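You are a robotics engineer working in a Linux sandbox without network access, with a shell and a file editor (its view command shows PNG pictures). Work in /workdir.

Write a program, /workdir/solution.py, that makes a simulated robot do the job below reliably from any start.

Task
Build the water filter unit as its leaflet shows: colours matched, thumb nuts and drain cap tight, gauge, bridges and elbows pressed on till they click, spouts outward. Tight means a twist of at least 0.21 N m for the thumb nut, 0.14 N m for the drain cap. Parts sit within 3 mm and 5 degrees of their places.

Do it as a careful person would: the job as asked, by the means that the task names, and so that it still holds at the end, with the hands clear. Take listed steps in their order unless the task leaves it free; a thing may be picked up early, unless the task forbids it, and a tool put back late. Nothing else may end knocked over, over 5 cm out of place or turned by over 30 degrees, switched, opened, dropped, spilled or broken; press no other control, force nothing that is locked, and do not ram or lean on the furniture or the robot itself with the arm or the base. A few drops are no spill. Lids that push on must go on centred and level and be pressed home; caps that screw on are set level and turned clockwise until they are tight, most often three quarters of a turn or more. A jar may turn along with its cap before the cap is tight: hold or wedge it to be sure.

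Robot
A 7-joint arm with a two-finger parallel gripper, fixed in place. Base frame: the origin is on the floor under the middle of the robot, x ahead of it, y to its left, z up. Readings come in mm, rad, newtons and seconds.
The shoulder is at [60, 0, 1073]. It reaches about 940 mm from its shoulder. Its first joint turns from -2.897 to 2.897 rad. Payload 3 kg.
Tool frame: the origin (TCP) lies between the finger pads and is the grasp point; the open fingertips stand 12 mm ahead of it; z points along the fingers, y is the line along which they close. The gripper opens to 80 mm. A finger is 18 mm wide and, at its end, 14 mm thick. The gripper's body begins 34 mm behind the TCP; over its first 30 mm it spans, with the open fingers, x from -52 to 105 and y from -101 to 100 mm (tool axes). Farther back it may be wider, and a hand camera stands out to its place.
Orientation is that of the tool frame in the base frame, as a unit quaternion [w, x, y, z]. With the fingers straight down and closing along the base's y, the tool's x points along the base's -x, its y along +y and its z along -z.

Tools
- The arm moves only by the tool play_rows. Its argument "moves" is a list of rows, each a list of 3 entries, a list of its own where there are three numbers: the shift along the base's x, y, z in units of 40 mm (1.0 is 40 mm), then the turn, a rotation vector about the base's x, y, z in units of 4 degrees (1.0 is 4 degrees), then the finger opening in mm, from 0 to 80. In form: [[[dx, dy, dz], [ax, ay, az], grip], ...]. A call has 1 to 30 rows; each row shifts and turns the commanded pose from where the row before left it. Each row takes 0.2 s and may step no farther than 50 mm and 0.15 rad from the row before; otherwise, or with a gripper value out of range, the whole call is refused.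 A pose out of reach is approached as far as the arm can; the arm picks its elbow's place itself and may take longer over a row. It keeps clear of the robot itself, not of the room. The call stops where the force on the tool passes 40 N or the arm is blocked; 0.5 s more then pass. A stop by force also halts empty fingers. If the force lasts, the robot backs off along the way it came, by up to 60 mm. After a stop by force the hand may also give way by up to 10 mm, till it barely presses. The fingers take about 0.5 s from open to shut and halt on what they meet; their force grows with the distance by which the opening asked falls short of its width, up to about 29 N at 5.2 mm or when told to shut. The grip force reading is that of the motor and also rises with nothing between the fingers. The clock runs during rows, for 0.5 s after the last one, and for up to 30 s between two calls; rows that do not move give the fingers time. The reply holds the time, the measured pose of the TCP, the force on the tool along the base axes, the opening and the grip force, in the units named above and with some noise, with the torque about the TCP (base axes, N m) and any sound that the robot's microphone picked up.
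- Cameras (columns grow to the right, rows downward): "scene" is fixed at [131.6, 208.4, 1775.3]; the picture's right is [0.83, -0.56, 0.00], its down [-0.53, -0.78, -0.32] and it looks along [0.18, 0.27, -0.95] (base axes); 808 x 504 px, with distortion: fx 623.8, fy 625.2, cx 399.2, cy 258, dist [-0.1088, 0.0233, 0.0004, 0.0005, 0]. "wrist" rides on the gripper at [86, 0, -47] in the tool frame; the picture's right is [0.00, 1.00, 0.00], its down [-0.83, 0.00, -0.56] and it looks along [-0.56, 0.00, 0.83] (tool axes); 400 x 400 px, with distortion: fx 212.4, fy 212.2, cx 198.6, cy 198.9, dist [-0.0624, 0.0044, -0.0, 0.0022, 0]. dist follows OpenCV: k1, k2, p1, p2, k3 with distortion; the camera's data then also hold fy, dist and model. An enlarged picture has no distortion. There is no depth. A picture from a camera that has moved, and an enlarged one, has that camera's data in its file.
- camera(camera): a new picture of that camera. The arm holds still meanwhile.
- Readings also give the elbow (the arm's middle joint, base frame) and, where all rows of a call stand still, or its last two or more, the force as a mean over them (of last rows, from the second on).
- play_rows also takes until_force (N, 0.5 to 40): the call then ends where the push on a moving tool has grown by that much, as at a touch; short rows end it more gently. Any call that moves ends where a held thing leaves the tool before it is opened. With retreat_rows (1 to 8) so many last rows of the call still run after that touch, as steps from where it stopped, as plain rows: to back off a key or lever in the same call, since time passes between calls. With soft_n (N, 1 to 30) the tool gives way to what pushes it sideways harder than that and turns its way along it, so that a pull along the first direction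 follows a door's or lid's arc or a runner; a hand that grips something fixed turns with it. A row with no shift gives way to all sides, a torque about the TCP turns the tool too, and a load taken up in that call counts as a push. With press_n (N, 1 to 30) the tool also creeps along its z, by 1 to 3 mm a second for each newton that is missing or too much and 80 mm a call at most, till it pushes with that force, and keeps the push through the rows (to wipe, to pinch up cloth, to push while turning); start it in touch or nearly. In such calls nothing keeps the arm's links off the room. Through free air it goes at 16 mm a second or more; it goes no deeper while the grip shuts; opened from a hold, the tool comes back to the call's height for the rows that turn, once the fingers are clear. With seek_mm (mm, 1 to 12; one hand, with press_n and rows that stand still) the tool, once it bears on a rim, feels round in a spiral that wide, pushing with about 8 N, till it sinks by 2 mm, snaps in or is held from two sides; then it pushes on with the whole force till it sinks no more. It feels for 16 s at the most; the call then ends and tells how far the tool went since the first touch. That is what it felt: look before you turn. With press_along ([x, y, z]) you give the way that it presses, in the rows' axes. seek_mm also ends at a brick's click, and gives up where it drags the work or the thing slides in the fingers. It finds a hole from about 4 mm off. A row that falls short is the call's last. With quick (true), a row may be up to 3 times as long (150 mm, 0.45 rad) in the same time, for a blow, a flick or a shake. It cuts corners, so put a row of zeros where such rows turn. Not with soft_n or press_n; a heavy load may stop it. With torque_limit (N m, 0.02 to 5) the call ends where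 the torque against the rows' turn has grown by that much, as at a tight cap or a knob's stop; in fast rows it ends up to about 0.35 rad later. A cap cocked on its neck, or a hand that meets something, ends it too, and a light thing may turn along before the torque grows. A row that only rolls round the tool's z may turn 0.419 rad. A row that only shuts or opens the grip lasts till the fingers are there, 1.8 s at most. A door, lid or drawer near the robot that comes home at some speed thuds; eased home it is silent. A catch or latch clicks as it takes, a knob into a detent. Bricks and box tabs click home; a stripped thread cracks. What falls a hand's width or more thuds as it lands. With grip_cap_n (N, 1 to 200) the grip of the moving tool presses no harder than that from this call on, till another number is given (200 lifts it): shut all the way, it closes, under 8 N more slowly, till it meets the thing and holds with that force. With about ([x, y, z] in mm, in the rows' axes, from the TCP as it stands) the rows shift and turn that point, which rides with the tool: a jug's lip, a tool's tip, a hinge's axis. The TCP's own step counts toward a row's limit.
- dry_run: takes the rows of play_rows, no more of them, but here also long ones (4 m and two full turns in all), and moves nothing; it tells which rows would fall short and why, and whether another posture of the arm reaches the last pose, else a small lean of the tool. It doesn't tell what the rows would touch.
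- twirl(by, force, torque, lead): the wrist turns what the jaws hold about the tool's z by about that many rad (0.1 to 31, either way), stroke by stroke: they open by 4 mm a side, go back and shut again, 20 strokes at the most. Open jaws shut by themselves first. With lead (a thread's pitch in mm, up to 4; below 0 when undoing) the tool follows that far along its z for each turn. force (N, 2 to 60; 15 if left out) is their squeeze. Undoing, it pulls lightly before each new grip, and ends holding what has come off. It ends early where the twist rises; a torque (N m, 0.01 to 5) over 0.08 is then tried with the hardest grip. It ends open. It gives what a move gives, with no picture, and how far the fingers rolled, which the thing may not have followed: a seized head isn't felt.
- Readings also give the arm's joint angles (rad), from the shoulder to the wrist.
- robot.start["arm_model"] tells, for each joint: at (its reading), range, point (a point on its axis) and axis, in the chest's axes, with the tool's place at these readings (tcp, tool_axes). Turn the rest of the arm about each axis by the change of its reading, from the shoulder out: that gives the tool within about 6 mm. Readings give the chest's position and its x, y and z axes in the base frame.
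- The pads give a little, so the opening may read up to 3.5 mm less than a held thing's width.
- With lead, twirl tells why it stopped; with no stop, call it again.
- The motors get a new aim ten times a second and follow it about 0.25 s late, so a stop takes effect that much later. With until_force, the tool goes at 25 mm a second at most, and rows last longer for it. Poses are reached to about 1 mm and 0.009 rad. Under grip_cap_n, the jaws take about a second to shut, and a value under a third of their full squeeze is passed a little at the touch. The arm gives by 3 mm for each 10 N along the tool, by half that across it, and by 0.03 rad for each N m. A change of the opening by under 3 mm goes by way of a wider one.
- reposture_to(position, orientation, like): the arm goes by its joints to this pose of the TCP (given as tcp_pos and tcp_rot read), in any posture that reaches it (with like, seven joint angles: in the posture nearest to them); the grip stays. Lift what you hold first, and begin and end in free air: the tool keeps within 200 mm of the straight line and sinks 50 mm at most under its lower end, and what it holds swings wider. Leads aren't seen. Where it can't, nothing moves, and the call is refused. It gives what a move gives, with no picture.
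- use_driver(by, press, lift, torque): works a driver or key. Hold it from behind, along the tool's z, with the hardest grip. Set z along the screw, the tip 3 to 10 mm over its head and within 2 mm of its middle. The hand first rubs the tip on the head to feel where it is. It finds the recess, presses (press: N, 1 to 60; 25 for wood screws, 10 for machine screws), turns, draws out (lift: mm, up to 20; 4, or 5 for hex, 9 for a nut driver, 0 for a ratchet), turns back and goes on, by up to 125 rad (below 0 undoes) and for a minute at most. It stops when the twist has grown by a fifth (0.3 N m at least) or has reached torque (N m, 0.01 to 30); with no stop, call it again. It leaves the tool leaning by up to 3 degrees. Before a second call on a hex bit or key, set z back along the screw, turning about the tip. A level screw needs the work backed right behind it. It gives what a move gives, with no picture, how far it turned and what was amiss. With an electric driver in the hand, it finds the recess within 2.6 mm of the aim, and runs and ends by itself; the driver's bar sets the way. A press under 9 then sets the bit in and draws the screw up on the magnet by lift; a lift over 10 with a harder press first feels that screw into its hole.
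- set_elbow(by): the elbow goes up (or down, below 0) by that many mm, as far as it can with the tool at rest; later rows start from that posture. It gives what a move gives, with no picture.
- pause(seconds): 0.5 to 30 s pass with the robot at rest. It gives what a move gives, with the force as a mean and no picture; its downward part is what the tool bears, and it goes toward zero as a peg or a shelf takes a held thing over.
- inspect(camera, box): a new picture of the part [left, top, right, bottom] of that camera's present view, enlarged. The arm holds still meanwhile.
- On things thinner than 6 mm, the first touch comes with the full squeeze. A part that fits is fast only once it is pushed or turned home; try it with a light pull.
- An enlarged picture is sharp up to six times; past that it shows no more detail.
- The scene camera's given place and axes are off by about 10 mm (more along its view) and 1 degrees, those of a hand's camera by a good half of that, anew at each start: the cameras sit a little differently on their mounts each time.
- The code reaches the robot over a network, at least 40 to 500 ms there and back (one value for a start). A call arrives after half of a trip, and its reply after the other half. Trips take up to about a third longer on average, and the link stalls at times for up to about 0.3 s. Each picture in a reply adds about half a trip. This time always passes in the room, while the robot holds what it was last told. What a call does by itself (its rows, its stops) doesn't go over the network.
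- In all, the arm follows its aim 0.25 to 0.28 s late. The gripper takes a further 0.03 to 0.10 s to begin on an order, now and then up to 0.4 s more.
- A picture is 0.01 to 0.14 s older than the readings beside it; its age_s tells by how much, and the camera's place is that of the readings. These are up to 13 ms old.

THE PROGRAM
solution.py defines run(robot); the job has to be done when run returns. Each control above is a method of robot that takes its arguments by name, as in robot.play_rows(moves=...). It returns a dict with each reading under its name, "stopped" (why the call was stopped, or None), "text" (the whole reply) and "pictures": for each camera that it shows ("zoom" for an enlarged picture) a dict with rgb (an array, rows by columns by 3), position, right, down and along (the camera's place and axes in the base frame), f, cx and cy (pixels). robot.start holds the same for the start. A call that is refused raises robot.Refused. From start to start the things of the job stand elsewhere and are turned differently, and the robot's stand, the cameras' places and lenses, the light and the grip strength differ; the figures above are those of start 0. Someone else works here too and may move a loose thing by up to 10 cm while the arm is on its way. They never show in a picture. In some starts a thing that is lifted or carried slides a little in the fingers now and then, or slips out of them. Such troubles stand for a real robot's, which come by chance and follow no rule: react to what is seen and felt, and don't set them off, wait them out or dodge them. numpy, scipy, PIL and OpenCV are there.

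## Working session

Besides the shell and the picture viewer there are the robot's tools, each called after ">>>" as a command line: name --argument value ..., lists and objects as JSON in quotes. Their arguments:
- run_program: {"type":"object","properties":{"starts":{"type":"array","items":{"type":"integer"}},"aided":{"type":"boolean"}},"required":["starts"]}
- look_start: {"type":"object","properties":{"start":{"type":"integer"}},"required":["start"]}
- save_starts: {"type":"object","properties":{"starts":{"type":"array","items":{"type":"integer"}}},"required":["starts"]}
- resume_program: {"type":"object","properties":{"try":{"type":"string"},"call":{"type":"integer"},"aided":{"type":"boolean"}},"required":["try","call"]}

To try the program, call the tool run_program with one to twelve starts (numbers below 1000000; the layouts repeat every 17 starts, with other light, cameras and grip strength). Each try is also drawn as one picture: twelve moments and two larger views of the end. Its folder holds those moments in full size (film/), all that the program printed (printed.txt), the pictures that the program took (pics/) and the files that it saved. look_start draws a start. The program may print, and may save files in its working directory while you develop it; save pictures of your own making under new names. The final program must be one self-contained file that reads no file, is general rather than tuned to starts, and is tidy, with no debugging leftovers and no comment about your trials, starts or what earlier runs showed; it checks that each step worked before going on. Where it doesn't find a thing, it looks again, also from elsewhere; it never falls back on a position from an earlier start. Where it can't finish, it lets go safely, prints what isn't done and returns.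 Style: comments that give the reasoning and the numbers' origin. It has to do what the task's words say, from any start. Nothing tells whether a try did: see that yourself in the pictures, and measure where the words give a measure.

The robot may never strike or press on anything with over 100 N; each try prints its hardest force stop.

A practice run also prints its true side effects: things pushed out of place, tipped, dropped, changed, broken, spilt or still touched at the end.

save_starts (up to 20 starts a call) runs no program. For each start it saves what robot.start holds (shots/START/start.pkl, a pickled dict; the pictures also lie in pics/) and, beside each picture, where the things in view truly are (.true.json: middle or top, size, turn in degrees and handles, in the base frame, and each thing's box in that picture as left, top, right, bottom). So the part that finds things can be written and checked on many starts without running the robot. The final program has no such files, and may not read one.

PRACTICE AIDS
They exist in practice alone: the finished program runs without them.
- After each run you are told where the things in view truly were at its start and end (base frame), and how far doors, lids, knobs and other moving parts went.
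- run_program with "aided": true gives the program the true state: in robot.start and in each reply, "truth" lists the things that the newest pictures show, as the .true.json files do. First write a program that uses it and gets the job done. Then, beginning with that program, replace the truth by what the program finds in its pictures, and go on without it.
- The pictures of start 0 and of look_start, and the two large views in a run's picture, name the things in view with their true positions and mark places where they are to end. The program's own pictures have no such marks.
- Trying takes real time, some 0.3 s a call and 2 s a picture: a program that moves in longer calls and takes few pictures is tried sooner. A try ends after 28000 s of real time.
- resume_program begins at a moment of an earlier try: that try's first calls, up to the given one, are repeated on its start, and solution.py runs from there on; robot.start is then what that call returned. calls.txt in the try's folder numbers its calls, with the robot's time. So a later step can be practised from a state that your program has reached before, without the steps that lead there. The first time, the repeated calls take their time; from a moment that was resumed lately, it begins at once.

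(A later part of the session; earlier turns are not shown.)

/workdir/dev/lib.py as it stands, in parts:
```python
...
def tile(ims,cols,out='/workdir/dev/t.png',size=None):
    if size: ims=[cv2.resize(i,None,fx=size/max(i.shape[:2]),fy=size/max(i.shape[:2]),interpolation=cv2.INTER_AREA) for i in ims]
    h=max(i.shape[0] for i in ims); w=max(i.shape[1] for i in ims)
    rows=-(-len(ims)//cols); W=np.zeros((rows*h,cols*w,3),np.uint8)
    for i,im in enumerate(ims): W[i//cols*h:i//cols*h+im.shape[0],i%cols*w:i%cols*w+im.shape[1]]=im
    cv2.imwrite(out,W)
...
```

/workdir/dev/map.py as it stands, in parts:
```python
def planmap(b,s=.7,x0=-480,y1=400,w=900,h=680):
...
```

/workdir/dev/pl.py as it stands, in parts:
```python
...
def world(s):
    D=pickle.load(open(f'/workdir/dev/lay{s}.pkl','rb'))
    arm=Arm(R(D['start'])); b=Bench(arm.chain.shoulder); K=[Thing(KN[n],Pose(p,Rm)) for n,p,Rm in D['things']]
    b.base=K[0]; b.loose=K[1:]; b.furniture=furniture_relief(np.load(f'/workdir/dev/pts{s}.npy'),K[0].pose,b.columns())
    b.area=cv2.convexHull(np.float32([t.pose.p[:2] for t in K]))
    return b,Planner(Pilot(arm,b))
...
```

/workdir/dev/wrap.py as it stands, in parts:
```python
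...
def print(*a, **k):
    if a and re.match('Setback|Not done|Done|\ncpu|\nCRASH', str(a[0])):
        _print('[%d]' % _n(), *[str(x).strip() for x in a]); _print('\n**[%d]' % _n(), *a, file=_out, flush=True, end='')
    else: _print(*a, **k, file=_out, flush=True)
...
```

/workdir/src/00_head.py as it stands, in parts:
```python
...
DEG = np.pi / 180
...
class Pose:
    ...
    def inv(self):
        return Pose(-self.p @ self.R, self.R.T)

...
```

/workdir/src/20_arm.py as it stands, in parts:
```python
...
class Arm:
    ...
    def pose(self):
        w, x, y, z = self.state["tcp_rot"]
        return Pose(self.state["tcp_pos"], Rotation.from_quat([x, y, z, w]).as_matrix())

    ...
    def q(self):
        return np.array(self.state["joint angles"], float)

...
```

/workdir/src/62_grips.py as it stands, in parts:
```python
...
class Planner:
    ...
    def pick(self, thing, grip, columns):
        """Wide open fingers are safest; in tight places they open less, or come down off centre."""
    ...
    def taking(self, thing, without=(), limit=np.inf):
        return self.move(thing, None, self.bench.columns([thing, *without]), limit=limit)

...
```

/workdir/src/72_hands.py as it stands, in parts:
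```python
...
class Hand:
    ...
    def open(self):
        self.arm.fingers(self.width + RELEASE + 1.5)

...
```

```bash
cd /workdir && cat src/72_hands.py
```

```text
# ---------------------------------------------------------------- handling the parts

class Hand:
    """Takes a part, keeps track of how it sits in the fingers, and sets it down."""

    def __init__(self, scout):
        self.scout, self.pilot = scout, scout.pilot
        self.arm, self.eyes, self.bench = scout.arm, scout.eyes, scout.bench
        self.held = None    # a Thing, placed in the tool's frame
        self.origin = None  # the same part where it was taken from
        self.width = 0

    @property
    def load(self):
        """Balls round what is held."""
        corners = self.held.corners if self.held else np.zeros((0, 3))
        return np.append(corners, np.full((len(corners), 1), 2), 1)

    @property
    def carried(self):
        return Thing(self.held.kind, self.arm.pose @ self.held.pose)

    def holds(self):
        """Whether the fingers are shut on something; a ring's 7.8 mm may read as 4.3."""
        return self.arm.grip == 0 and self.arm.width > 3

    def check_holds(self):
        if not self.holds():
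            raise Setback(f"the {self.held.kind.name} slipped out")

    def come_over(self, tool, q, height):
        """Comes to a pose that much higher than the tool's, or to one over all loose parts."""
        lowest = np.min(self.load[:, :3] @ tool.R[2], initial=-FINGERTIP)
        self.pilot.travel(tool.raised(max(height, self.bench.level + OVERHEAD - tool.p[2] - lowest)), q, self.load)

    def lower(self, goal, *settling):
        """Goes down to the goal, feeling for anything in the way."""
        over = Pose((*goal.p[:2], self.arm.pose.p[2]), goal.R)
        if not (self.arm.follow([over, goal.raised(2)], 15, until_force=3.5) and self.arm.settle(goal, *settling)):
            raise Setback("something was in the way")

    def grasp(self, move):
        arm, thing, pick = self.arm, move.thing, move.pick
        # Of the poses in which the part looks the same, this is the one that the grip refers to.
        hold = move.grip.pose @ Pose((0, pick.sweep, 0))
        thing.pose = pick.tool @ hold.inv()
        # The fingers spread only where the plan has room for that.
        arm.fingers(min(arm.grip, pick.opening))
        self.come_over(pick.tool, pick.q, 50)
        arm.fingers(pick.opening)
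        self.scout.review()
        if thing.kind is not BASE:
            # The last look is taken with the fingertips just over the part.
            self.lower(pick.tool.raised(max(thing.top - pick.tool.p[2] + 20, 5)), 1.5)
            self.scout.pinpoint(thing)
        self.lower(thing.pose @ hold, 0.8)
        arm.fingers(0)
        # The pads give by up to 3.5 mm.
        if not -4.5 < arm.width - move.grip.width < 2:
            arm.fingers(pick.opening)
            raise Setback(f"the fingers missed the {thing.kind.name}")
        self.width = arm.width

    def take(self, move):
        arm, thing = self.arm, move.thing
        self.grasp(move)
        arm.rest()
        # Shutting has centred the part between the pads, and squared it with them.
        grip = thing.pose @ move.grip.pose
        side = arm.pose.R[:, 1] * [1, 1, 0]
        twist = rotvec(arm.pose.R @ grip.R.T)[2]
        squared = Pose(grip.p + side * (side @ (arm.pose.p - grip.p)), turn(twist * UP) @ grip.R)
        self.origin = Thing(thing.kind, squared @ move.grip.pose.inv())
        self.bench.loose.remove(thing)
        self.held = Thing(thing.kind, arm.pose.inv() @ self.origin.pose)
        # A slow start lets the part settle in the pads. The heaviest weighs 2.2 N.
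        if not (arm.rise(10, 5, until_force=9) and self.holds()):
            raise Setback(f"the {thing.kind.name} didn't come up")

    def check_hold(self):
        """Follows a part that has slid in the pads: mostly downward, hardly across or round their axis."""
        self.check_holds()
        kind, held = self.held.kind, self.held.pose
        view = self.eyes.zoom(self.carried.corners, 12)
        down = unit(-view.tool.R[2] * [1, 0, 1])
        # A slide along the line of sight doesn't show.
        if abs(unit(self.held.middle - self.eyes.mount.p) @ down) > 0.85:
            return

        def slid(x):
            across = np.cross([0, 1, 0], down)
            return Pose(x[0] * across + x[1] * down, turn([0, x[2], 0])) @ held @ Pose.flat(0, 0, 0, x[3])

        # An elbow can turn in the pads, which shows if its spout is on the camera's side.
        prior = [0.5, 3, 0.02, 0.05 * (kind in ELBOWS.values() and held.R[0, 0] > 0.5)]
        x, share = max((fit([view], kind.solids, kind.paints, lambda x: view.tool @ slid(x), [0, start, 0, 0], prior,
                            (3, 1.5, 1, 0.8), self.bench.hiders()) for start in (0, 4, 8, 12, -4)),
                       key=lambda found: found[1] - 0.012 * abs(found[0][1]))
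        # The picture tells a slide to about 2 mm and 3 degrees; the grasp itself is known better than that.
        moved = share > 0.5 and (abs(x[1]) > 2.6 or abs(x[2]) > 3.5 * DEG)
        self.held.pose = slid(x * [moved, moved, moved, share > 0.6])

    def open(self):
        self.arm.fingers(self.width + RELEASE + 1.5)

    def let_go(self):
        """Opens and rises clear of the part; gives it as it was let go."""
        thing, self.held = self.carried, None
        self.open()
        self.arm.rise(max(thing.top - self.arm.pose.p[2] + 22, 5), 8)
        return thing

    def touch_down(self):
        """Lowers the held part, feeling for the bench or whatever else is under it, and lets go."""
        self.arm.rise(min(self.bench.level + 14 - self.carried.bottom, 0), 5, until_force=2)
        if not self.arm.state["stopped"]:
            self.arm.rise(-22, 1, until_force=2)
        return self.let_go()

    def set_down(self, move):
        """Puts the held part on the bench."""
        self.come_over(move.place.tool, move.place.q, 30)
        self.scout.review(self.carried.hiders)
        self.check_hold()
        # An unseen slide may have let the part down by 12 mm.
        self.lower(move.goal.raised(14) @ self.held.pose.inv(), 1.5)
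        thing = self.touch_down()
        if move.thing.stands:
            self.bench.loose.append(Thing(thing.kind, Pose.flat(*thing.pose.p[:2], self.bench.level, thing.pose.yaw)))
        else:
            self.scout.unsure.append(thing.middle)

    def back_off(self):
        """Draws back from whatever went wrong. What is stuck is left there, what is gone will be looked for."""
        arm, unsure = self.arm, self.scout.unsure
        # Under 10 N, even a weak grip doesn't slide off.
        free = arm.rise(35, 4, until_force=9)
        if self.held and not self.holds():
            # A drop is noticed late, so the part may lie anywhere along its way.
            unsure += list(np.linspace(self.origin.middle, arm.pose.p, 3))
            self.held = None
        elif self.held and not free:
            unsure.append(self.let_go().middle)

    def slide(self, move):
        """Slides the base along the bench by one of its sockets."""
        arm, bench = self.arm, self.bench
        self.grasp(move)
        grip = arm.pose.inv() @ bench.base.pose
        arm.follow([arm.pose.shifted(move.place.tool.p - move.pick.tool.p)], 5, until_force=30)
        pose = arm.pose @ grip
        bench.move_base(Pose.flat(*pose.p[:2], bench.level, pose.yaw))
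        self.open()
        arm.rise(40, 10)
        self.scout.check_base()


class Fitter:
    """Puts the held part on its seat and makes it fast."""

    def __init__(self, hand):
        self.hand, self.scout, self.pilot = hand, hand.scout, hand.pilot
        self.arm, self.eyes, self.bench = hand.arm, hand.eyes, hand.bench
        self.flaws = []  # what is on its seat, but not as it should be

    def aim(self, step, seat):
        """The seat as a close look at what carries it shows it."""
        bench = self.bench
        host = next(thing for thing in bench.things() if thing.kind is step.host)
        mouth = seat.p + (bench.level + step.mouth - seat.p[2]) * UP
        view = self.eyes.zoom(mouth, 50)

        def shift(x):
            return Pose.about(mouth, x[2] * UP).shifted([x[0], x[1], 0])

        x, share = fit([view], host.kind.solids, host.kind.paints, lambda x: shift(x) @ host.pose, np.zeros(3),
                       [1.5, 1.5, 0.003], (3, 1.5, 0.8, 0.6), bench.hiders([host]) + self.hand.carried.hiders)
        if share < 0.33 or np.linalg.norm(x[:2]) > 4:
            raise Setback(f"the {step.kind.name}'s seat isn't where it was")
        return shift(x) @ seat if share > 0.55 else seat

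    def fit(self, move):
        hand, step, seat, q = self.hand, move.step, move.goal, move.place.q
        kind, depth = step.kind, step.mouth - step.seat.p[2]
        if kind.twist:
            start, stroke = self.pilot.widest_roll(move.place.tool, q, move.place.opening, max(move.place.cost, 0.5))
            seat, q = seat @ Pose.flat(0, 0, 0, -start), q + start * np.eye(7)[6]
        hand.come_over(seat @ hand.held.pose.inv(), q, depth + 30)
        hand.lower(seat.raised(depth + 28) @ hand.held.pose.inv(), 1.5)
        hand.check_hold()
        if kind is not HEAD:
            seat = self.aim(step, seat)
        holes = hand.held.pose(grid({HEAD: POST_XS, BRIDGE: (-16, 16)}.get(kind, 0), 0, 0))
        hand.lower(seat.raised(depth + 3) @ hand.held.pose.inv(), 0.6, holes)
        clicks = self.arm.clicks
        self.enter(kind, seat, depth)
        if kind.twist:
            self.screw(kind, seat, q, stroke)
        elif step.clicks:
            self.snap(kind, seat, clicks)
        else:
            self.push(kind, seat)
        tool, thing = self.arm.pose, Thing(kind, seat)
        hand.let_go()
        if kind in ELBOWS.values():
            self.align(thing, tool)
        self.bench.fitted.append(thing)
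        if not (kind.twist or step.clicks):
            self.verify(thing)

    def short(self, seat):
        return self.hand.carried.pose.p[2] - seat.p[2]

    def stuck(self, seat, height):
        """Whether the part is more than that over its seat, even if it has slid in the pads."""
        if self.short(seat) > height:
            self.hand.check_hold()
        return self.short(seat) > height

    def press(self, force, rows, **how):
        self.arm.stand(rows, press_n=force, press_along=[0, 0, -1], **how)
        self.hand.check_holds()

    def enter(self, kind, seat, depth):
        """Gets the part's hole over its peg, or its foot into its socket."""
        # A light press goes by about 2 mm a row; a hard one would go faster, and land with a knock.
        self.press(4, 5 + int(np.clip(self.short(seat) / 1.7, 0, 25)))
        for _ in range(2):
            if self.short(seat) > depth - 3.5:
                self.press(6 if kind.twist else 9, 10, seek_mm=4)
        if self.stuck(seat, depth - 3):
            raise Setback(f"the {kind.name} didn't find its seat")

    def push(self, kind, seat):
        for force in (7, 7, 10, 13, 16):
            self.press(force, 7)
            if self.short(seat) < 1.5:
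                return
        if self.stuck(seat, 5):
            raise Setback(f"the {kind.name} stuck {self.short(seat):.0f} mm over its seat")

    def resists(self):
        """Whether the part stays put under a light pull."""
        self.press(1, 5)
        return not self.arm.rise(4, 0.5, until_force=5) and self.hand.holds()

    def snap(self, kind, seat, clicks):
        """A firm push follows the click, and grows while there is none."""
        for force in (9, 13, 18):
            self.press(force, 7)
            if self.arm.clicks > clicks:
                return
        # The microphone may have missed it.
        if self.stuck(seat, 2) or not self.resists():
            raise Setback(f"the {kind.name} didn't click")

    def verify(self, thing):
        """Parts that neither click nor get tight are seen to sit on their seats, if need be from another side."""
        for yaw in (None, 0, 70, -70):
            if yaw is None or self.scout.look_down_on(thing.middle, 290, [yaw], (0, -10)):
                x, share = fit([self.eyes.zoom(thing.corners, 12)], thing.kind.solids, thing.kind.paints,
                               thing.pose.shifted, np.zeros(3), [0.7, 0.7, 5], (4, 2, 1, 0.8),
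                               self.bench.hiders([thing]))
                if share > 0.42 and x[2] < 3:
                    return
        self.bench.fitted.remove(thing)
        self.scout.unsure.append(thing.middle)
        raise Setback(f"the {thing.kind.name} doesn't sit on its seat")

    def align(self, thing, tool):
        """An elbow whose spout is seen to be askew is taken again, turned, which pops it loose, and pressed anew."""
        arm, hand, seat = self.arm, self.hand, thing.pose
        for _ in range(3):
            x, share = fit([self.eyes.zoom(thing.corners, 12)], thing.kind.solids, thing.kind.paints,
                           lambda x: seat @ Pose.flat(*x), np.zeros(4), [1, 1, 1, 0.3], (5, 3, 1.5, 0.8),
                           self.bench.hiders())
            # Half of the 5 degrees allowed is left for the picture's error.
            if share < 0.6 or abs(x[3]) < 2.5 * DEG:
                return
            hand.lower(tool, 0.8)
            arm.fingers(0)
            hand.held = Thing(thing.kind, arm.pose.inv() @ seat @ Pose.flat(0, 0, 0, x[3]))
            self.roll(seat.p, x[3], 2 * DEG)
            self.snap(thing.kind, seat, arm.clicks)
            hand.let_go()
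        self.flaws.append(f"the {thing.kind.name} may point askew")

    def roll(self, axis, angle, pace, **how):
        """Turns the hand clockwise about the upright through axis, by pace rad a row."""
        tool, rows = self.arm.pose, int(abs(angle) / pace) + 1
        return self.arm.follow([Pose.about(axis, -angle * (i + 1) / rows * UP) @ tool for i in range(rows)], **how)

    def screw(self, kind, seat, q, stroke):
        arm, hand, twists = self.arm, self.hand, []
        regrip = Pose(seat.p + (kind.grips[0] + 1) * UP, (seat @ hand.held.pose.inv()).R)

        def turned():
            # The last joint does most of the roll, so it tells which turn the hand is in.
            rolled = arm.q[6] - q[6]
            return rolled + wrap(rotvec(regrip.R @ arm.pose.R.T)[2] - rolled)

        # A nut takes six turns, the cap three.
        for _ in range(int(20 * np.pi / stroke) + 3):
            free = self.roll(seat.p, stroke - turned(), 0.13, press_n=2, torque_limit=0.1)
            if not free and self.tighten(kind, seat, stroke - turned(), twists):
                return
            hand.open()
            self.roll(seat.p, -turned(), 0.13)
            arm.settle(regrip, 1)
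            arm.fingers(0)
            hand.check_holds()
        if not self.resists():
            raise Setback(f"the {kind.name} didn't take its thread")
        self.flaws.append(f"a {kind.name} didn't get tight")

    def tighten(self, kind, seat, room, twists):
        """Turns on in small steps till the twist is well over the one asked for; twists gathers the excess."""
        for _ in range(int(min(room, 60 * DEG) / (2.5 * DEG))):
            self.roll(seat.p, 2.5 * DEG, 1.3 * DEG)
            twists.append(self.arm.state["torque"][2] - kind.twist)
            # Readings scatter by 0.03 N m; from about 0.4 N m on, the base turns along.
            if twists[-1] > 0.16 or np.sum(np.greater(twists, 0.08)) > 1:
                return True
        # A weak grip skips over the flutes before that.
        return len(twists) >= 24 and np.percentile(twists[-24:], 75) > 0.03
```

```bash
cd /workdir && cat dev/pl.py dev/lib.py dev/wrap.py dev/build.sh; ls dev shots runs | head -120
```

```text
exec(open('/workdir/dev/lib.py').read())
import time
class R: 
    def __init__(s,st): s.start=st
def world(s):
    D=pickle.load(open(f'/workdir/dev/lay{s}.pkl','rb'))
    arm=Arm(R(D['start'])); b=Bench(arm.chain.shoulder); K=[Thing(KN[n],Pose(p,Rm)) for n,p,Rm in D['things']]
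    b.base=K[0]; b.loose=K[1:]; b.furniture=furniture_relief(np.load(f'/workdir/dev/pts{s}.npy'),K[0].pose,b.columns())
    b.area=cv2.convexHull(np.float32([t.pose.p[:2] for t in K]))
    return b,Planner(Pilot(arm,b))
if __name__=='__main__':
  for s in map(int,sys.argv[1:]):
    b,P=world(s); out=[]; t=time.time(); steps=leaflet(list(CARTRIDGES)); Bi=b.base.pose.inv()
    for n in range(45):
        if not steps: break
        m=P.next_move(steps)
        if not m:
            m.step=steps[0][0]; m.thing=next(t for t in b.loose if t.kind is m.step.kind)
        th=m.thing; at='%s(%d,%d)'%(th.kind.name.split()[-1][:4],*Bi(th.pose.p)[:2])
        if not m: out.append('**STUCK '+at)
        elif m.cost>1.1 or not m.step: out.append(at+('' if m.step else '>(%d,%d)'%tuple(Bi(m.goal.p)[:2]))+' %.1f+%.1f'%(m.pick.cost,m.place.cost)+(' L%d'%(180-m.pick.tool.tilt/DEG+.5) if m.pick.tool.tilt<3.1 else '')+(' s%.1f'%m.pick.q[2] if m.pick.q[2] else '')+(' SW' if m.pick.sweep else ''))
        if th.kind is BASE: b.move_base(m.goal); continue
        b.loose.remove(th)
        if m.step:
            steps[0].remove(m.step); b.fitted.append(Thing(th.kind,b.base.pose@m.step.seat)); steps=[g for g in steps if g]
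        else: b.loose.append(Thing(th.kind,m.goal))
    print(s,'%.0fs'%(time.time()-t),*out,sep='; ',flush=True)
import glob, pickle, re, json, sys
from scipy.ndimage import gaussian_filter1d
for f in sorted(glob.glob('/workdir/src/*.py')): exec(compile(open(f).read(),f,'exec'))
np.set_printoptions(precision=2,suppress=True,linewidth=170)
def draw(view,solids,paints=None,k=1,tag=''):
    im=cv2.resize(view.rgb[...,::-1],None,fx=k,fy=k,interpolation=cv2.INTER_CUBIC)
    paints=paints or list({s.colour for s in solids if s.colour})
    try:
        P,N,C=outline(view,solids,paints)
        for u in view.project(P): cv2.circle(im,tuple(int(round(((a+.5)*k-.5)*16)) for a in u),14,(255,0,255),-1,cv2.LINE_AA,4)
    except ValueError: pass
    cv2.putText(im,tag,(3,12),0,.45,(0,255,255),1)
    return im
def tile(ims,cols,out='/workdir/dev/t.png',size=None):
    if size: ims=[cv2.resize(i,None,fx=size/max(i.shape[:2]),fy=size/max(i.shape[:2]),interpolation=cv2.INTER_AREA) for i in ims]
    h=max(i.shape[0] for i in ims); w=max(i.shape[1] for i in ims)
    rows=-(-len(ims)//cols); W=np.zeros((rows*h,cols*w,3),np.uint8)
    for i,im in enumerate(ims): W[i//cols*h:i//cols*h+im.shape[0],i%cols*w:i%cols*w+im.shape[1]]=im
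    cv2.imwrite(out,W)
def load(run,pat,fix=None):
    out=[]
    for e in pickle.load(open(glob.glob(f'/workdir/runs/{run}*/log.pkl')[0],'rb')):
        if re.search(pat,e['tag']):
            v=View(e['pic'],fix); v.tag=e['tag']; v.state=e.get('state'); out.append(v)
    return out
def shape_fit(views,make,x0,reaches=(2,1.2,.8,.5),paints=None,prior=3.0,label=''):
    """make(x)->placed solids; gradient edges where the paint isn't a known one."""
    x0=np.array(x0,float); x=x0.copy()
    for reach in reaches:
        S=make(x); M=[]
        for v in views:
            try: P,N,C=outline(v,S,paints or list({s.colour for s in S if s.colour}))
            except ValueError: continue
            if len(P)<5: continue
            uv=v.project(P); sc=v.px_per_mm(P.mean(0)); R=int(max(2,reach*sc))
            own=np.argmin([np.abs((P@s.faces[:,:3].T+s.faces[:,3]).max(1))+np.array([abs(cv2.pointPolygonTest(h,tuple(map(float,u)),True)) for u in uv]) for s in S for h in [cv2.convexHull(v.project(s.points).astype(np.float32))]],axis=0)
            st=np.arange(-R-3,R+4); rgb=v.sample(uv[:,None]+N[:,None]*st[:,None])
            g=np.linalg.norm(gaussian_filter1d(rgb,.8,axis=1,order=1),axis=2)
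            k=np.argmax(g[:,3:-3]*(1-.4*abs(st[3:-3])/R),1)+3; r=np.arange(len(k))
            a,b,c=g[r,k-1],g[r,k],g[r,k+1]; o=st[k]+np.clip(.5*(c-a)/np.maximum(2*b-a-c,1e-6),-.7,.7); f=b>2.5
            kn=np.isin(C,list(HUES))
            if kn.any(): o[kn],f[kn]=find_edges(v,uv[kn],N[kn],C[kn],R)
            M.append((v,own[f],(uv+N*o[:,None])[f],sc))
        def res(x):
            S=make(x); out=[]
            for v,own,E,sc in M:
                H=[cv2.convexHull(v.project(s.points).astype(np.float32)) for s in S]
                out+=[cv2.pointPolygonTest(H[i],(float(e[0]),float(e[1])),True)/sc for i,e in zip(own,E)]
            return np.array(out)
        for it in range(3):
            r=res(x); J=np.column_stack([(res(x+d)-r)/.05 for d in np.eye(len(x))*.05])
            w=1/(1+(r/(reach*.4))**2)**2/.15**2*.2
            H=J.T*w@J+np.eye(len(x))/prior**2
            x=x-np.linalg.solve(H,J.T@(w*r)+(x-x0)/prior**2)
    print(label,x,'\n     sd',np.sqrt(np.diag(np.linalg.inv(H))),'med',np.median(abs(r)).round(3),len(r))
    return x
def start(s):
    d=pickle.load(open(f'/workdir/shots/{s}/start.pkl','rb'))
    T=json.load(open(f'/workdir/shots/{s}/pics/000_scene.true.json'))['things']
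    b=[t for t in T if t['name']=='filter base'][0]
    return d,T,Pose.flat(b['centre'][0],b['centre'][1],740,b['yaw']*DEG)
def scene_fix(v,T):
    P=np.array([t['centre'] for t in T if t['size'][2]<31 and 'box' in t]); U=np.array([[(t['box'][0]+t['box'][2])/2-.5,(t['box'][1]+t['box'][3])/2-.5] for t in T if t['size'][2]<31 and 'box' in t])
    r=least_squares(lambda x:np.append((v.project(P,v.given.nudged(x))-U).ravel(),x/[10,10,15,.02,.02,.02]*.5),np.zeros(6),loss='soft_l1')
    return r.x
def tp(st):
    w,x,y,z=st['tcp_rot']; return Pose(st['tcp_pos'],Rotation.from_quat([x,y,z,w]).as_matrix())
def getlog(run):
    return pickle.load(open(sorted(glob.glob(f'/workdir/runs/{run}/log.pkl'))[-1],'rb'))
def unpack(p): return {**p,'rgb':cv2.imdecode(p['rgb'],1)}
def shots(L,pat='.',cal=None):
    """Views of the calls whose stack matches pat; cal = dict(fix, offset, gain)."""
    out=[]; st=None
    for i,(name,kw,r,where) in enumerate(L['calls']):
        if 'tcp_pos' in r: st=r
        if r.get('pictures') and re.search(pat,' '.join(where)):
            for cam,p in r['pictures'].items():
                p=unpack(p); hand=kw.get('camera',cam)=='wrist'
                if cal and hand: p['position']=p['position']-cal['offset']
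                v=View(p,cal['fix'] if cal and hand else None); v.tool=tp(st); v.state=st; v.i=i; v.tag='%d %s'%(i,' '.join(where[1:3])); v.age=p.get('age_s'); v.truth=r.get('truth')
                if hand: v.hiders=placed(finger_solids(st['width']),v.tool,hide=True)
                v.balance(cal['gain'] if cal and hand else None); out.append(v)
    return out
KN={k.name:k for k in KINDS+[BASE]}
def runof(s): return '01%d_start%d'%(7 if s<6 else 8,s)
def things_of(run,L=None):
    import os
    f=f'/workdir/runs/{run}/known.pkl'
    return [Thing(KN[n],Pose(p,R)) for n,p,R in (pickle.load(open(f,'rb')) if os.path.exists(f) else (L or getlog(run))['things'])]
# ======== development wrapper (never part of the final file)
import pickle as _pickle, traceback as _tb, time as _time, sys as _sys, os as _os, glob as _glob
np.set_printoptions(precision=2, suppress=True, linewidth=170)
DEV = {'cl': [], 'calls': [], 'fits': [], 'marks': []}
_KN = {k.name: k for k in KINDS + [BASE]}
_print, _out = print, open('dev.txt', 'w')
def print(*a, **k):
    if a and re.match('Setback|Not done|Done|\ncpu|\nCRASH', str(a[0])):
        _print('[%d]' % _n(), *[str(x).strip() for x in a]); _print('\n**[%d]' % _n(), *a, file=_out, flush=True, end='')
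    else: _print(*a, **k, file=_out, flush=True)
def _v(a, n=1): return '(' + ','.join('%.*f' % (n, x) for x in a) + ')'
def _n(): return len(DEV['calls']) - 1
class _Spy:
    def __init__(s, robot):
        s._r = robot; s.start = robot.start; s.Refused = robot.Refused
        s._log('start', {}, robot.start)
    def _log(s, name, kw, r):
        r = dict(r)
        if r.get('pictures'):
            r['pictures'] = {k: {**p, 'rgb': cv2.imencode('.png', np.ascontiguousarray(p['rgb']))[1]} for k, p in r['pictures'].items()}
        f = _sys._getframe(2); where = []
        while f and len(where) < 9:
            where.append(f.f_code.co_name); f = f.f_back
        DEV['calls'].append((name, kw, r, where))
    def __getattr__(s, name):
        def f(**kw):
            try: r = getattr(s._r, name)(**kw)
            except s.Refused as e:
                print('   REFUSED', name, str(e)[:200]); DEV['calls'].append((name, kw, {'refused': str(e)}, [])); raise
            s._log(name, kw, r)
            notes = [l for l in r['text'].split('\n') if re.search('heard|leant|blocked|left the|slid', l) and 'as far along' not in l and l != 'heard: snap']
            if 'seek_mm' in kw: print(' SEEK', end='')
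            if r.get('stopped') and not re.search('as much as was asked|amount asked|it sank and bears', r['stopped']): notes.append(r['stopped'])
            if notes: print(' !![%d %s]' % (_n(), name[:6]), *[n[:110] for n in dict.fromkeys(notes)], end='')
            return r
        return f
_fit0 = fit
def fit(views, solids, paints, pose_of, start, prior, *a, **k):
    x, share = _fit0(views, solids, paints, pose_of, start, prior, *a, **k)
    names = []; f = _sys._getframe(1)
    while f and len(names) < 4: names.append(f.f_code.co_name); f = f.f_back
    who = 'hold' if 'check_hold' in names else 'exam' if 'examined' in names else names[0]
    if len(views) <= 3 and 'find' not in names:
        hid = a[1] if len(a) > 1 else ()
        try: P, N, C = outline(views[0], placed(solids, pose_of(x)) + views[0].near(np.vstack([s.points for s in placed(solids, pose_of(x))]), list(hid) + views[0].hiders, 20), paints); uv = views[0].project(P)
        except Exception: uv = np.zeros((0, 2))
        tag = {'refined': 'pin', 'check_base': 'base', 'verify': 'ver'}.get(who, who)
        if tag == 'hold': DEV['hold'].append((_n(), tag, x, share, uv))
        elif 'closest' in names: DEV['cl'].append((_n(), tag, x, share, uv))
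        elif tag != 'exam':
            DEV['fits'].append((_n(), tag, x, share, uv))
            print(' %s%s%.2f' % (tag, _v(x if tag == 'ver' else list(x[:2]) + [a for a in x[-1:] / DEG if abs(a) > .25]), share), end='')
    return x, share
def _truth(thing, T):
    mid = thing.middle
    t = min(T, key=lambda t: np.linalg.norm(t['centre'] - mid) + 99 * (thing.kind.name.split()[-1] not in t['name']))
    return t, t['centre'] - mid
_T = lambda t: (t.kind.name, t.pose.p, t.pose.R)
_check_hold = Hand.check_hold
def _check_hold2(h):
    DEV['hold'] = []; before = h.held.pose; was = _T(h.held); _check_hold(h)
    DEV.setdefault('holds', []).append((_n(), was, [_T(t) for t in h.bench.things()], 'check_hold'))
    if DEV['hold']:
        r = max(DEV['hold'], key=lambda r: r[3] - .012 * abs(r[2][1])); DEV['fits'].append(r); x = r[2]
        print(' hold%s%.2f%s' % (_v([x[0], x[1]] + [a for a in x[2:] / DEG if a]), r[3], '*APPLIED' * bool(np.abs(before.p - h.held.pose.p).max() > .5)), end='')
    else: print(' hold-skip', end='')
    T = DEV['calls'][-1][2].get('truth')
    if T:
        t, d = _truth(h.carried, T)
        if 40 > np.linalg.norm(d) and (np.linalg.norm(d) > 2.2 or abs(t['tilt'] - h.carried.pose.tilt / DEG) > 1.5): print(' TRUE%s t%s' % (_v(d), t['tilt']), end='')
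Hand.check_hold = _check_hold2
_close_look = Scout.close_look
def _close_look2(s, thing):
    DEV['cl'] = []; found, share = _close_look(s, thing); DEV['fits'].append(max(DEV['cl'], key=lambda r: r[3]))
    print(' pin%s%.2f' % (_v(list((found.middle - thing.middle)[:2]) + [a for a in [rotvec(found.pose.R @ thing.pose.R.T)[2] / DEG] if abs(a) > .25]), share), end=''); return found, share
Scout.close_look = _close_look2
_examined = Scout.examined
def _examined2(s, rough):
    r = _examined(s, rough); Bi = s.bench.base.pose.inv(); T = DEV['calls'][-1][2].get('truth')
    print('\n  #%d exam %s%s t%.0f ->' % (_n(), rough.kind.name, _v(Bi(rough.middle), 0), rough.pose.tilt / DEG), *['%s t%.0f' % (_v(Bi(t.middle), 0), t.pose.tilt / DEG) for t in r], end='')
    if T:
        t, d = _truth((r + [rough])[0], T); print(' TRUE%s t%s' % (_v(d), t['tilt']), end='')
    return r
Scout.examined = _examined2
_survey = Scout.survey
def _survey2(s, *a, **k):
    r = _survey(s, *a, **k); print('\n#%d survey' % _n(), a, 'missing', [k.name for k in KINDS if s.missing(k)], end=''); return r
Scout.survey = _survey2
def _state(job):
    b, e, p = job.bench, job.scout.eyes, job.planner
    T = lambda t: (t.kind.name, t.pose.p, t.pose.R)
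    colours = job.__dict__.get('_colours')
    return dict(base=T(b.base), loose=[T(t) for t in b.loose], fitted=[T(t) for t in b.fitted], area=b.area,
                furniture=(b.furniture.frame.p, b.furniture.frame.R, b.furniture.tops), home=p.home and T(p.home),
                eyes=dict(fix=e.fix, offset=e.offset, gain=e.gain), mount=(e.mount.p, e.mount.R), lens=DEV['lens'], start=DEV['start'],
                steps=[[(s.kind.name, s.seat.p, s.seat.R, s.mouth, s.host.name) for s in g] for g in job.steps], time=job.arm.state['time_s'], call=_n(), q=job.arm.q)
def _restore(job, D):
    b, e = job.bench, job.scout.eyes
    T = lambda t: Thing(_KN[t[0]], Pose(t[1], t[2]))
    b.base, b.loose, b.fitted, b.area = T(D['base']), [T(t) for t in D['loose']], [T(t) for t in D['fitted']], D['area']
    b.furniture = Relief(Pose(*D['furniture'][:2]), D['furniture'][2]); job.planner.home = D['home'] and T(D['home'])
    for sock, c in zip(SOCKETS, ('orange', 'black', 'teal', 'green')): sock.colour = c
    e.__dict__.update(D['eyes']); e.mount = Pose(*D['mount'])
    job.steps = [[Step(_KN[k], Pose(p, R), m, _KN[h]) for k, p, R, m, h in g] for g in D['steps']]
_advance, _carry, _init = Job.advance, Job.carry_out, Job.__init__
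def _advance2(job):
    DEV['marks'].append(_state(job)); _advance(job)
def _carry2(job, m):
    Bi = job.bench.base.pose.inv()
    print('\n#%d %s%s%s c%.1f L%d s%.1f%s' % (_n(), m.thing.kind.name + ' FALLEN' * (not m.thing.stands), _v(Bi(m.thing.pose.p)[:2], 0), '' if m.step else '>' + _v(Bi(m.goal.p)[:2], 0), m.cost, 180.5 - m.pick.tool.tilt / DEG, m.pick.q[2], ' SW' * bool(m.pick.sweep)), end='')
    DEV['move'] = m; _carry(job, m)
def _init2(job, robot):
    found = None
    if robot.start['time_s'] > 0:
        files = _glob.glob('/workdir/dev/resume.pkl'); pass
        found = min(_pickle.load(open(files[0], 'rb')), key=lambda D: np.abs(D['q'] - robot.start['joint angles']).max())
        print('mark', found['call'], np.abs(found['q'] - robot.start['joint angles']).max())
        robot.start = {**robot.start, 'pictures': {'wrist': found['lens']}, 'arm_model': found['start']['arm_model']}
    DEV['lens'] = robot.start['pictures']['wrist']; DEV['start'] = {k: v for k, v in robot.start.items() if k not in ('pictures', 'truth')}
    _init(job, robot); DEV['job'] = job
    if found: _restore(job, found); DEV['survey'] = found['eyes']
Job.advance, Job.carry_out, Job.__init__ = _advance2, _carry2, _init2
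_tighten, _let_go = Fitter.tighten, Hand.let_go
def _let_go2(h):
    m = DEV['move']
    if m.step and 'fit' == _sys._getframe(1).f_code.co_name: print(' end%s' % _v(h.bench.base.pose.R.T @ (h.carried.pose.p - _sys._getframe(1).f_locals['seat'].p)), end='')
    return _let_go(h)
Hand.let_go = _let_go2
def _tighten2(f, *a):
    n = _n(); r = _tighten(f, *a)
    print(' T%s%s' % (_v([c[2]['torque'][2] * 100 for c in DEV['calls'][n:] if 'torque' in c[2]], 0), r), end=''); return r
Fitter.tighten = _tighten2
_run = run
def run(robot):
    t0 = _time.process_time()
    try: _run(_Spy(robot))
    except Exception: print('\nCRASH ' + ' < '.join('%s:%d' % (f.name, f.lineno) for f in _tb.extract_tb(_sys.exc_info()[2])[::-1][:6]), repr(_sys.exc_info()[1]))
    finally:
        DEV.pop('move', 0); job = DEV.pop('job'); e = job.scout.eyes; DEV['survey'] = dict(fix=e.fix, offset=e.offset, gain=e.gain, base=(job.bench.base.pose.p, job.bench.base.pose.R))
        _pickle.dump(DEV['marks'], open('marks.pkl', 'wb'))
        _pickle.dump(DEV, open('log.pkl', 'wb')); print('\ncpu %.0f s, calls %d, pictures %d' % (_time.process_time() - t0, len(DEV['calls']), sum(bool(c[2].get('pictures')) for c in DEV['calls'])))
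#!/bin/bash
# build.sh [dev files...]: concatenates src/*.py (and the given dev files) into solution.py
cd /workdir; python3 - "$@" <<'PY'
import glob,sys
open('solution.py','w').write('\n\n\n'.join(open(f).read().strip('\n') for f in sorted(glob.glob('src/*.py'))+sys.argv[1:])+'\n')
PY
python3 -m py_compile solution.py && wc -l solution.py
dev:
armview.py
bias.py
build.sh
c2.py
cal0.py
cal1.py
cl.py
cs.py
dg.py
dq.py
ed.py
ev.py
exp2.py
exp_common.py
fa.py
fb.py
fd.py
ff.py
fing.py
fix0.pkl
fix1.pkl
geo1.py
geo2.py
hd.py
hp.py
hv.py
ih.py
ik.py
lay.png
lay.py
lay0.pkl
lay1.pkl
lay10.pkl
lay11.pkl
lay12.pkl
lay13.pkl
lay14.pkl
lay15.pkl
lay16.pkl
lay2.pkl
lay3.pkl
lay4.pkl
lay5.pkl
lay6.pkl
lay7.pkl
lay8.pkl
lay9.pkl
lib.py
lt.py
m0.png
m1.png
m2.png
map.py
mk.sh
mont.py
ov.py
pl.py
pm.py
pts0.npy
pts1.npy
pts10.npy
pts11.npy
pts12.npy
pts13.npy
pts14.npy
pts15.npy
pts16.npy
pts2.npy
pts3.npy
pts4.npy
pts5.npy
pts6.npy
pts7.npy
pts8.npy
pts9.npy
pv.py
pv2.py
rect.py
resume.pkl
rs.py
rt.py
sh.py
sh2.py
st.py
sv.py
t.png
t1.png
tile.py
tq.py
tr.py
tri.py
tri2.py
wrap.py
x_elbow.py
x_stop.py

runs:
002_start0
003_start0
004_start0
005_start0
006_start0
007_start0
008_start0
009_start0
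010_start0
011_start0
012_start0
013_start0
014_start0
015_start0
016_start2
016_start8
017_start0
017_start1
017_start2
017_start3
017_start4
017_start5
```

View /workdir/shots/8/pics/000_scene.png

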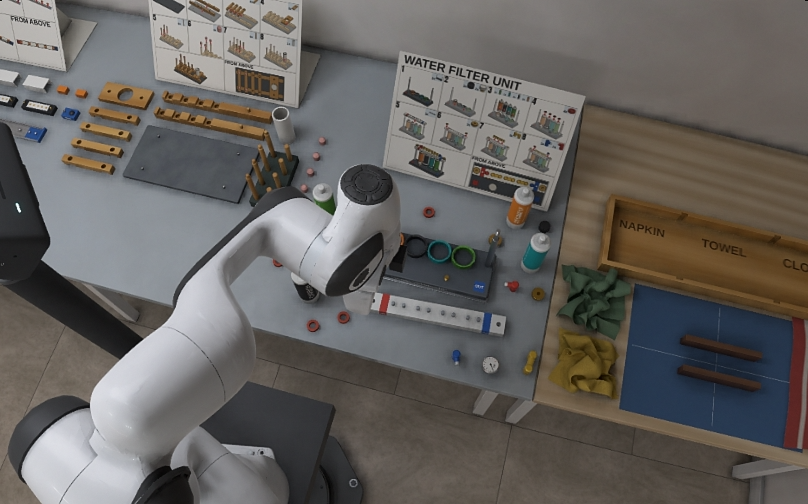

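```bash
cd /workdir && cat dev/map.py dev/lay.py | head -60; ls runs | tail -30; cat runs/026_start8/dev.txt | cut -c1-260 | head -40
```

```text
def planmap(b,s=.7,x0=-480,y1=400,w=900,h=680):
    B=b.base.pose; im=np.zeros((int(h*s),int(w*s),3),np.uint8)
    def px(p): q=B.inv()(p); return (int((q[0]-x0)*s),int((y1-q[1])*s))
    def col(z): return cv2.applyColorMap(np.uint8([[np.clip(z/300*255+30,0,255)]]),cv2.COLORMAP_JET)[0,0].tolist()
    E=Relief.EDGES; F=b.furniture
    for i,j in zip(*np.nonzero(F.tops)): cv2.circle(im,px(F.frame([E[i]+6,E[j]+6,0])),2,col(F.tops[i,j]),-1)
    for x,y,yaw,a,bb,r,top in sorted(b.columns()[1:].tolist(),key=lambda c:c[6]):
        P=Pose.flat(x,y,0,yaw)
        pts=np.array([px(P([sa*a+r*np.cos(t),sb*bb+r*np.sin(t),0])) for sa in(-1,1) for sb in(-1,1) for t in np.arange(16)*np.pi/8])
        cv2.fillConvexPoly(im,cv2.convexHull(pts),col(top-B.p[2]))
    for t in b.loose: cv2.putText(im,t.kind.name.split()[-1][:3],tuple(np.add(px(t.pose.p),(6,-8)).tolist()),0,.35,(255,255,255),1)
    for x in (-142,142):
        p=B([x,24,0]); d=unit((p-[60,0,740])*[1,1,0]); cv2.line(im,px(p),px(p+250*d),(90,90,90),1)
    return im
import json, numpy as np, pickle
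import cv2
W=np.full((900,1200,3),255,np.uint8)
col={'seal ring':(0,0,255),'thumb nut':(0,140,200),'bridge pipe':(0,220,220),'drain cap':(0,0,0),'pressure gauge':(150,150,150),'filter head':(255,0,255)}
names=set()
for s in range(17):
    t=json.load(open(f'shots/{s}/pics/000_scene.true.json'))['things']
    t2=json.load(open(f'shots/{s}/pics/000_wrist.true.json'))['things']
    b=[x for x in t if x['name']=='filter base'][0]
    a=np.radians(b['yaw']); R=np.array([[np.cos(a),np.sin(a)],[-np.sin(a),np.cos(a)]])
    rs=[]
    for x in t+t2:
        names.add(x['name'])
    for x in t:
        p=R@(np.array(x['centre'][:2])-b['centre'][:2])
        cv2.circle(W,(int(650+p[0]*1.4),int(400-p[1]*1.4)),int(x['size'][1]*.7) if x['name']!='filter base' else 2,col.get(x['name'],(0,160,0)),1)
        rs.append((round(np.hypot(x['centre'][0]-60,x['centre'][1])),x['name'][:8]))
    p=R@(np.array([60,0])-b['centre'][:2]); 
    rs.sort()
    print(s,p.round(),rs[:2],rs[-3:], len(t2))
cv2.rectangle(W,(int(650-224),400-84),(650+224,400+84),(0,0,0))
cv2.imwrite('dev/lay.png',W); print(names)
018_start13
018_start14
018_start15
018_start16
018_start6
018_start7
018_start8
018_start9
019_start3
020_start3
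021_start3
022_start3
023_start1
023_start13
023_start14
023_start3
024_start0
024_start2
024_start4
024_start5
024_start6
024_start7
024_start8
024_start9
025_start9
026_start2
026_start6
026_start7
026_start8
027_start8

#115 survey () missing []
#115 orange cartridge(186,165)>(270,-90) c0.5 L20 s0.0 pin(-0.3,-1.4)0.82 hold-skip
#143 teal cartridge(240,60)>(-285,-15) c0.3 L0 s0.0 pin(0.1,-0.6)0.69 pin(0.1,-0.6)0.69 hold(0.1,-0.3,-0.2)0.87
#170 thumb nut(148,96)>(45,-195) c1.2 L10 s-1.2 pin(0.2,0.3)0.81 hold(-0.8,0.5,1.0)0.88
#198 orange cartridge(270,-90)>(-30,-195) c0.3 L0 s0.0 pin(-0.4,-0.2)0.91 hold(0.5,-0.4,-0.4)0.91
#224 red elbow(212,-9)>(270,-90) c0.5 L0 s0.0 pin(-0.1,0.0,-1.1)0.86 pin(0.4,-0.5,3.9)0.56 pin(-2.6,1.8,-26.0)0.56 pin(0.3,-0.1,1.8)0.52 pin(1.2,0.9,12.3)0.58 pin(0.5,1.3,12.0)0.64 pin(0.1,0.2,2.5)0.65 pin(1.1,-1.6,-13.6)0.63 pin(0.1,-0.0)0.56 pin(1.8,-0.1,-13
#251 thumb nut(268,-12)>(150,-165) c0.2 L0 s0.4 pin(0.5,-0.4)0.88 hold(-0.3,-0.1,0.8)0.86
#278 base(0,0)>(100,0) c0.0 L0 s0.0 base(-0.5,0.0)0.92
#298 base(0,0)>(100,0) c0.0 L0 s0.0 base(-0.3,0.1)0.92
#317 gauge(187,-203) c0.0 L10 s0.0 pin(-0.5,0.7)0.87 hold(0.1,0.1,-1.1)0.73 aim(0.0,0.5)0.77 end(-0.2,0.4,0.2)
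#426 survey ((-50, -25.0, 0),) missing []
**[426] Setback: no way to go on base(0.0,-0.2)0.92
#514 survey ((-50, -25.0, 0),) missing []
**[514] Setback: no way to go on base(0.0,0.1)0.92
#602 survey ((-50, -25.0, 0),) missing []
**[602] Setback: no way to go on base(-0.3,0.1)0.92
#690 survey ((-50, -25.0, 0),) missing []
**[690] Setback: no way to go on
**[692] Not done: drain cap, orange cartridge, black cartridge, teal cartridge, green cartridge, seal ring, seal ring, seal ring, seal ring, head, thumb nut, thumb nut, bridge, bridge, bridge, red elbow, blue elbow
**[692] 
cpu 444 s, calls 693, pictures 184
```

```bash
cd /workdir && cat dev/rt.py; cat > dev/why.py <<'EOF'
exec(open('/workdir/dev/pl.py').read().split("if __name__")[0])
exec(open('/workdir/dev/map.py').read())
ims=[]
for s in map(int,sys.argv[1:]):
    b,P=world(s); Bi=b.base.pose.inv(); sh=P.pilot.chain.shoulder
    print(s,'shoulder in base',Bi(sh))
    for t in b.loose:
        m=P.taking(t,[o for o in b.loose if o is not t])
        if m.cost>0.7: print('   ',t.kind.name,Bi(t.pose.p)[:2].round(),'dist %.0f'%np.linalg.norm((t.pose.p-sh)[:2]),'cost %.2f'%m.cost, ('L%d s%.1f sw%d'%(180-m.pick.tool.tilt/DEG+.5,m.pick.q[2],m.pick.sweep)) if m else '',flush=True)
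    ims.append(planmap(b,.6))
tile(ims,3)
EOF
export OMP_NUM_THREADS=1; time python3 dev/why.py 0 1 2 3 4 5 6 7 8 9 10 11 12 13 14 15 16
```

```text
exec(open('/workdir/dev/lib.py').read())
class R:
    def __init__(s,st): s.start=st
def restore(run,k=-1):
    D=pickle.load(open(f'/workdir/runs/{run}/marks.pkl','rb'))[k]
    L=getlog(run); st={}
    for c in L['calls'][:D['call']+1]:
        if 'tcp_pos' in c[2]: st=c[2]
    arm=Arm(R({**D['start'],**st})); b=Bench(arm.chain.shoulder)
    T=lambda t: Thing(KN[t[0]],Pose(t[1],t[2]))
    b.base,b.loose,b.fitted,b.area=T(D['base']),[T(t) for t in D['loose']],[T(t) for t in D['fitted']],D['area']
    b.furniture=Relief(Pose(*D['furniture'][:2]),D['furniture'][2])
    steps=[[Step(KN[k],Pose(p,R_),m,KN[h]) for k,p,R_,m,h in g] for g in D['steps']]
    P=Planner(Pilot(arm,b)); P.home=D['home'] and T(D['home'])
    return D,b,P,steps
if __name__=='__main__':
    D,b,P,steps=restore('019_start3'); print(D['call'])
    m=P.next_move(steps); pi=P.pilot
    print(m.thing.kind.name,m.pick.tool.p,m.pick.q,pi.arm.pose.p,pi.arm.q)
    start=pi.arm.pose; goal=m.pick.tool; columns=b.columns()
    for h in np.arange(160,520,20):
        tops=[Pose((*p.p[:2],b.level+h),p.R) for p in (start,goal)]
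        ends,reached=pi.chain.solve(*stacked(tops),[pi.arm.q,m.pick.q])
        path=np.linspace(*ends,40); balls=pi.balls(path,48)
        print(h,reached,pi.room(balls,columns,40).min(),pi.room(balls,columns,40)[[0,-1]],(balls[...,2]-balls[...,3]).min()-b.level,ends[1])
0 shoulder in base [  88.78 -552.11  333.57]
1 shoulder in base [ -49.3  -542.56  333.98]
2 shoulder in base [-170.51 -546.89  333.27]
    gauge [228. 235.] dist 877 cost inf 
3 shoulder in base [ -26.26 -642.68  332.79]
4 shoulder in base [-116.2  -581.25  333.73]
    thumb nut [293. 136.] dist 826 cost 0.94 L30 s0.4 sw0
    blue elbow [163. 143.] dist 776 cost 1.46 L30 s0.0 sw0
5 shoulder in base [-250.89 -610.61  332.83]
    bridge [-16. 140.] dist 787 cost 0.98 L10 s0.0 sw0
    thumb nut [160. 101.] dist 822 cost inf 
6 shoulder in base [ 121.29 -492.58  332.89]
    blue elbow [188.  47.] dist 544 cost 1.30 L20 s0.8 sw0
7 shoulder in base [  89.97 -541.37  333.04]
    seal ring [-137.  125.] dist 704 cost 2.07 L10 s-0.8 sw-20
    red elbow [203.  13.] dist 566 cost 0.86 L20 s0.8 sw0
    blue elbow [201.  77.] dist 628 cost 0.86 L20 s0.0 sw0
8 shoulder in base [-217.02 -580.86  333.21]
    drain cap [256. 163.] dist 881 cost inf 
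    thumb nut [148.  96.] dist 769 cost 1.25 L10 s-1.2 sw0
9 shoulder in base [-127.86 -642.75  332.64]
    thumb nut [103.  95.] dist 773 cost 0.75 L0 s-0.4 sw0
    thumb nut [211. 150.] dist 862 cost inf 
10 shoulder in base [-205.92 -538.06  333.33]
    teal cartridge [219. 253.] dist 898 cost 1.56 L30 s0.0 sw0
    drain cap [194. 180.] dist 822 cost 1.42 L10 s-1.2 sw20
    red elbow [102.  98.] dist 707 cost 0.79 L10 s0.0 sw0
11 shoulder in base [ 158.02 -535.7   332.82]
12 shoulder in base [-165.08 -633.08  333.2 ]
    thumb nut [-61. 126.] dist 766 cost 0.92 L20 s0.8 sw0
    seal ring [-109.  102.] dist 737 cost 1.05 L20 s0.0 sw0
13 shoulder in base [ 125.29 -591.57  333.35]
14 shoulder in base [-167.88 -534.67  333.33]
15 shoulder in base [-166.93 -627.97  333.08]
    blue elbow [246.  96.] dist 833 cost 0.90 L30 s0.4 sw0
16 shoulder in base [-180.   -642.19  333.16]
    seal ring [-263.  186.] dist 833 cost 1.11 L20 s0.0 sw-20
    seal ring [-57. 102.] dist 755 cost 1.69 L10 s-1.2 sw0
    blue elbow [279.   5.] dist 793 cost 0.79 L10 s0.0 sw0
real	3m15.255s
user	3m10.799s
sys	0m1.751s
```

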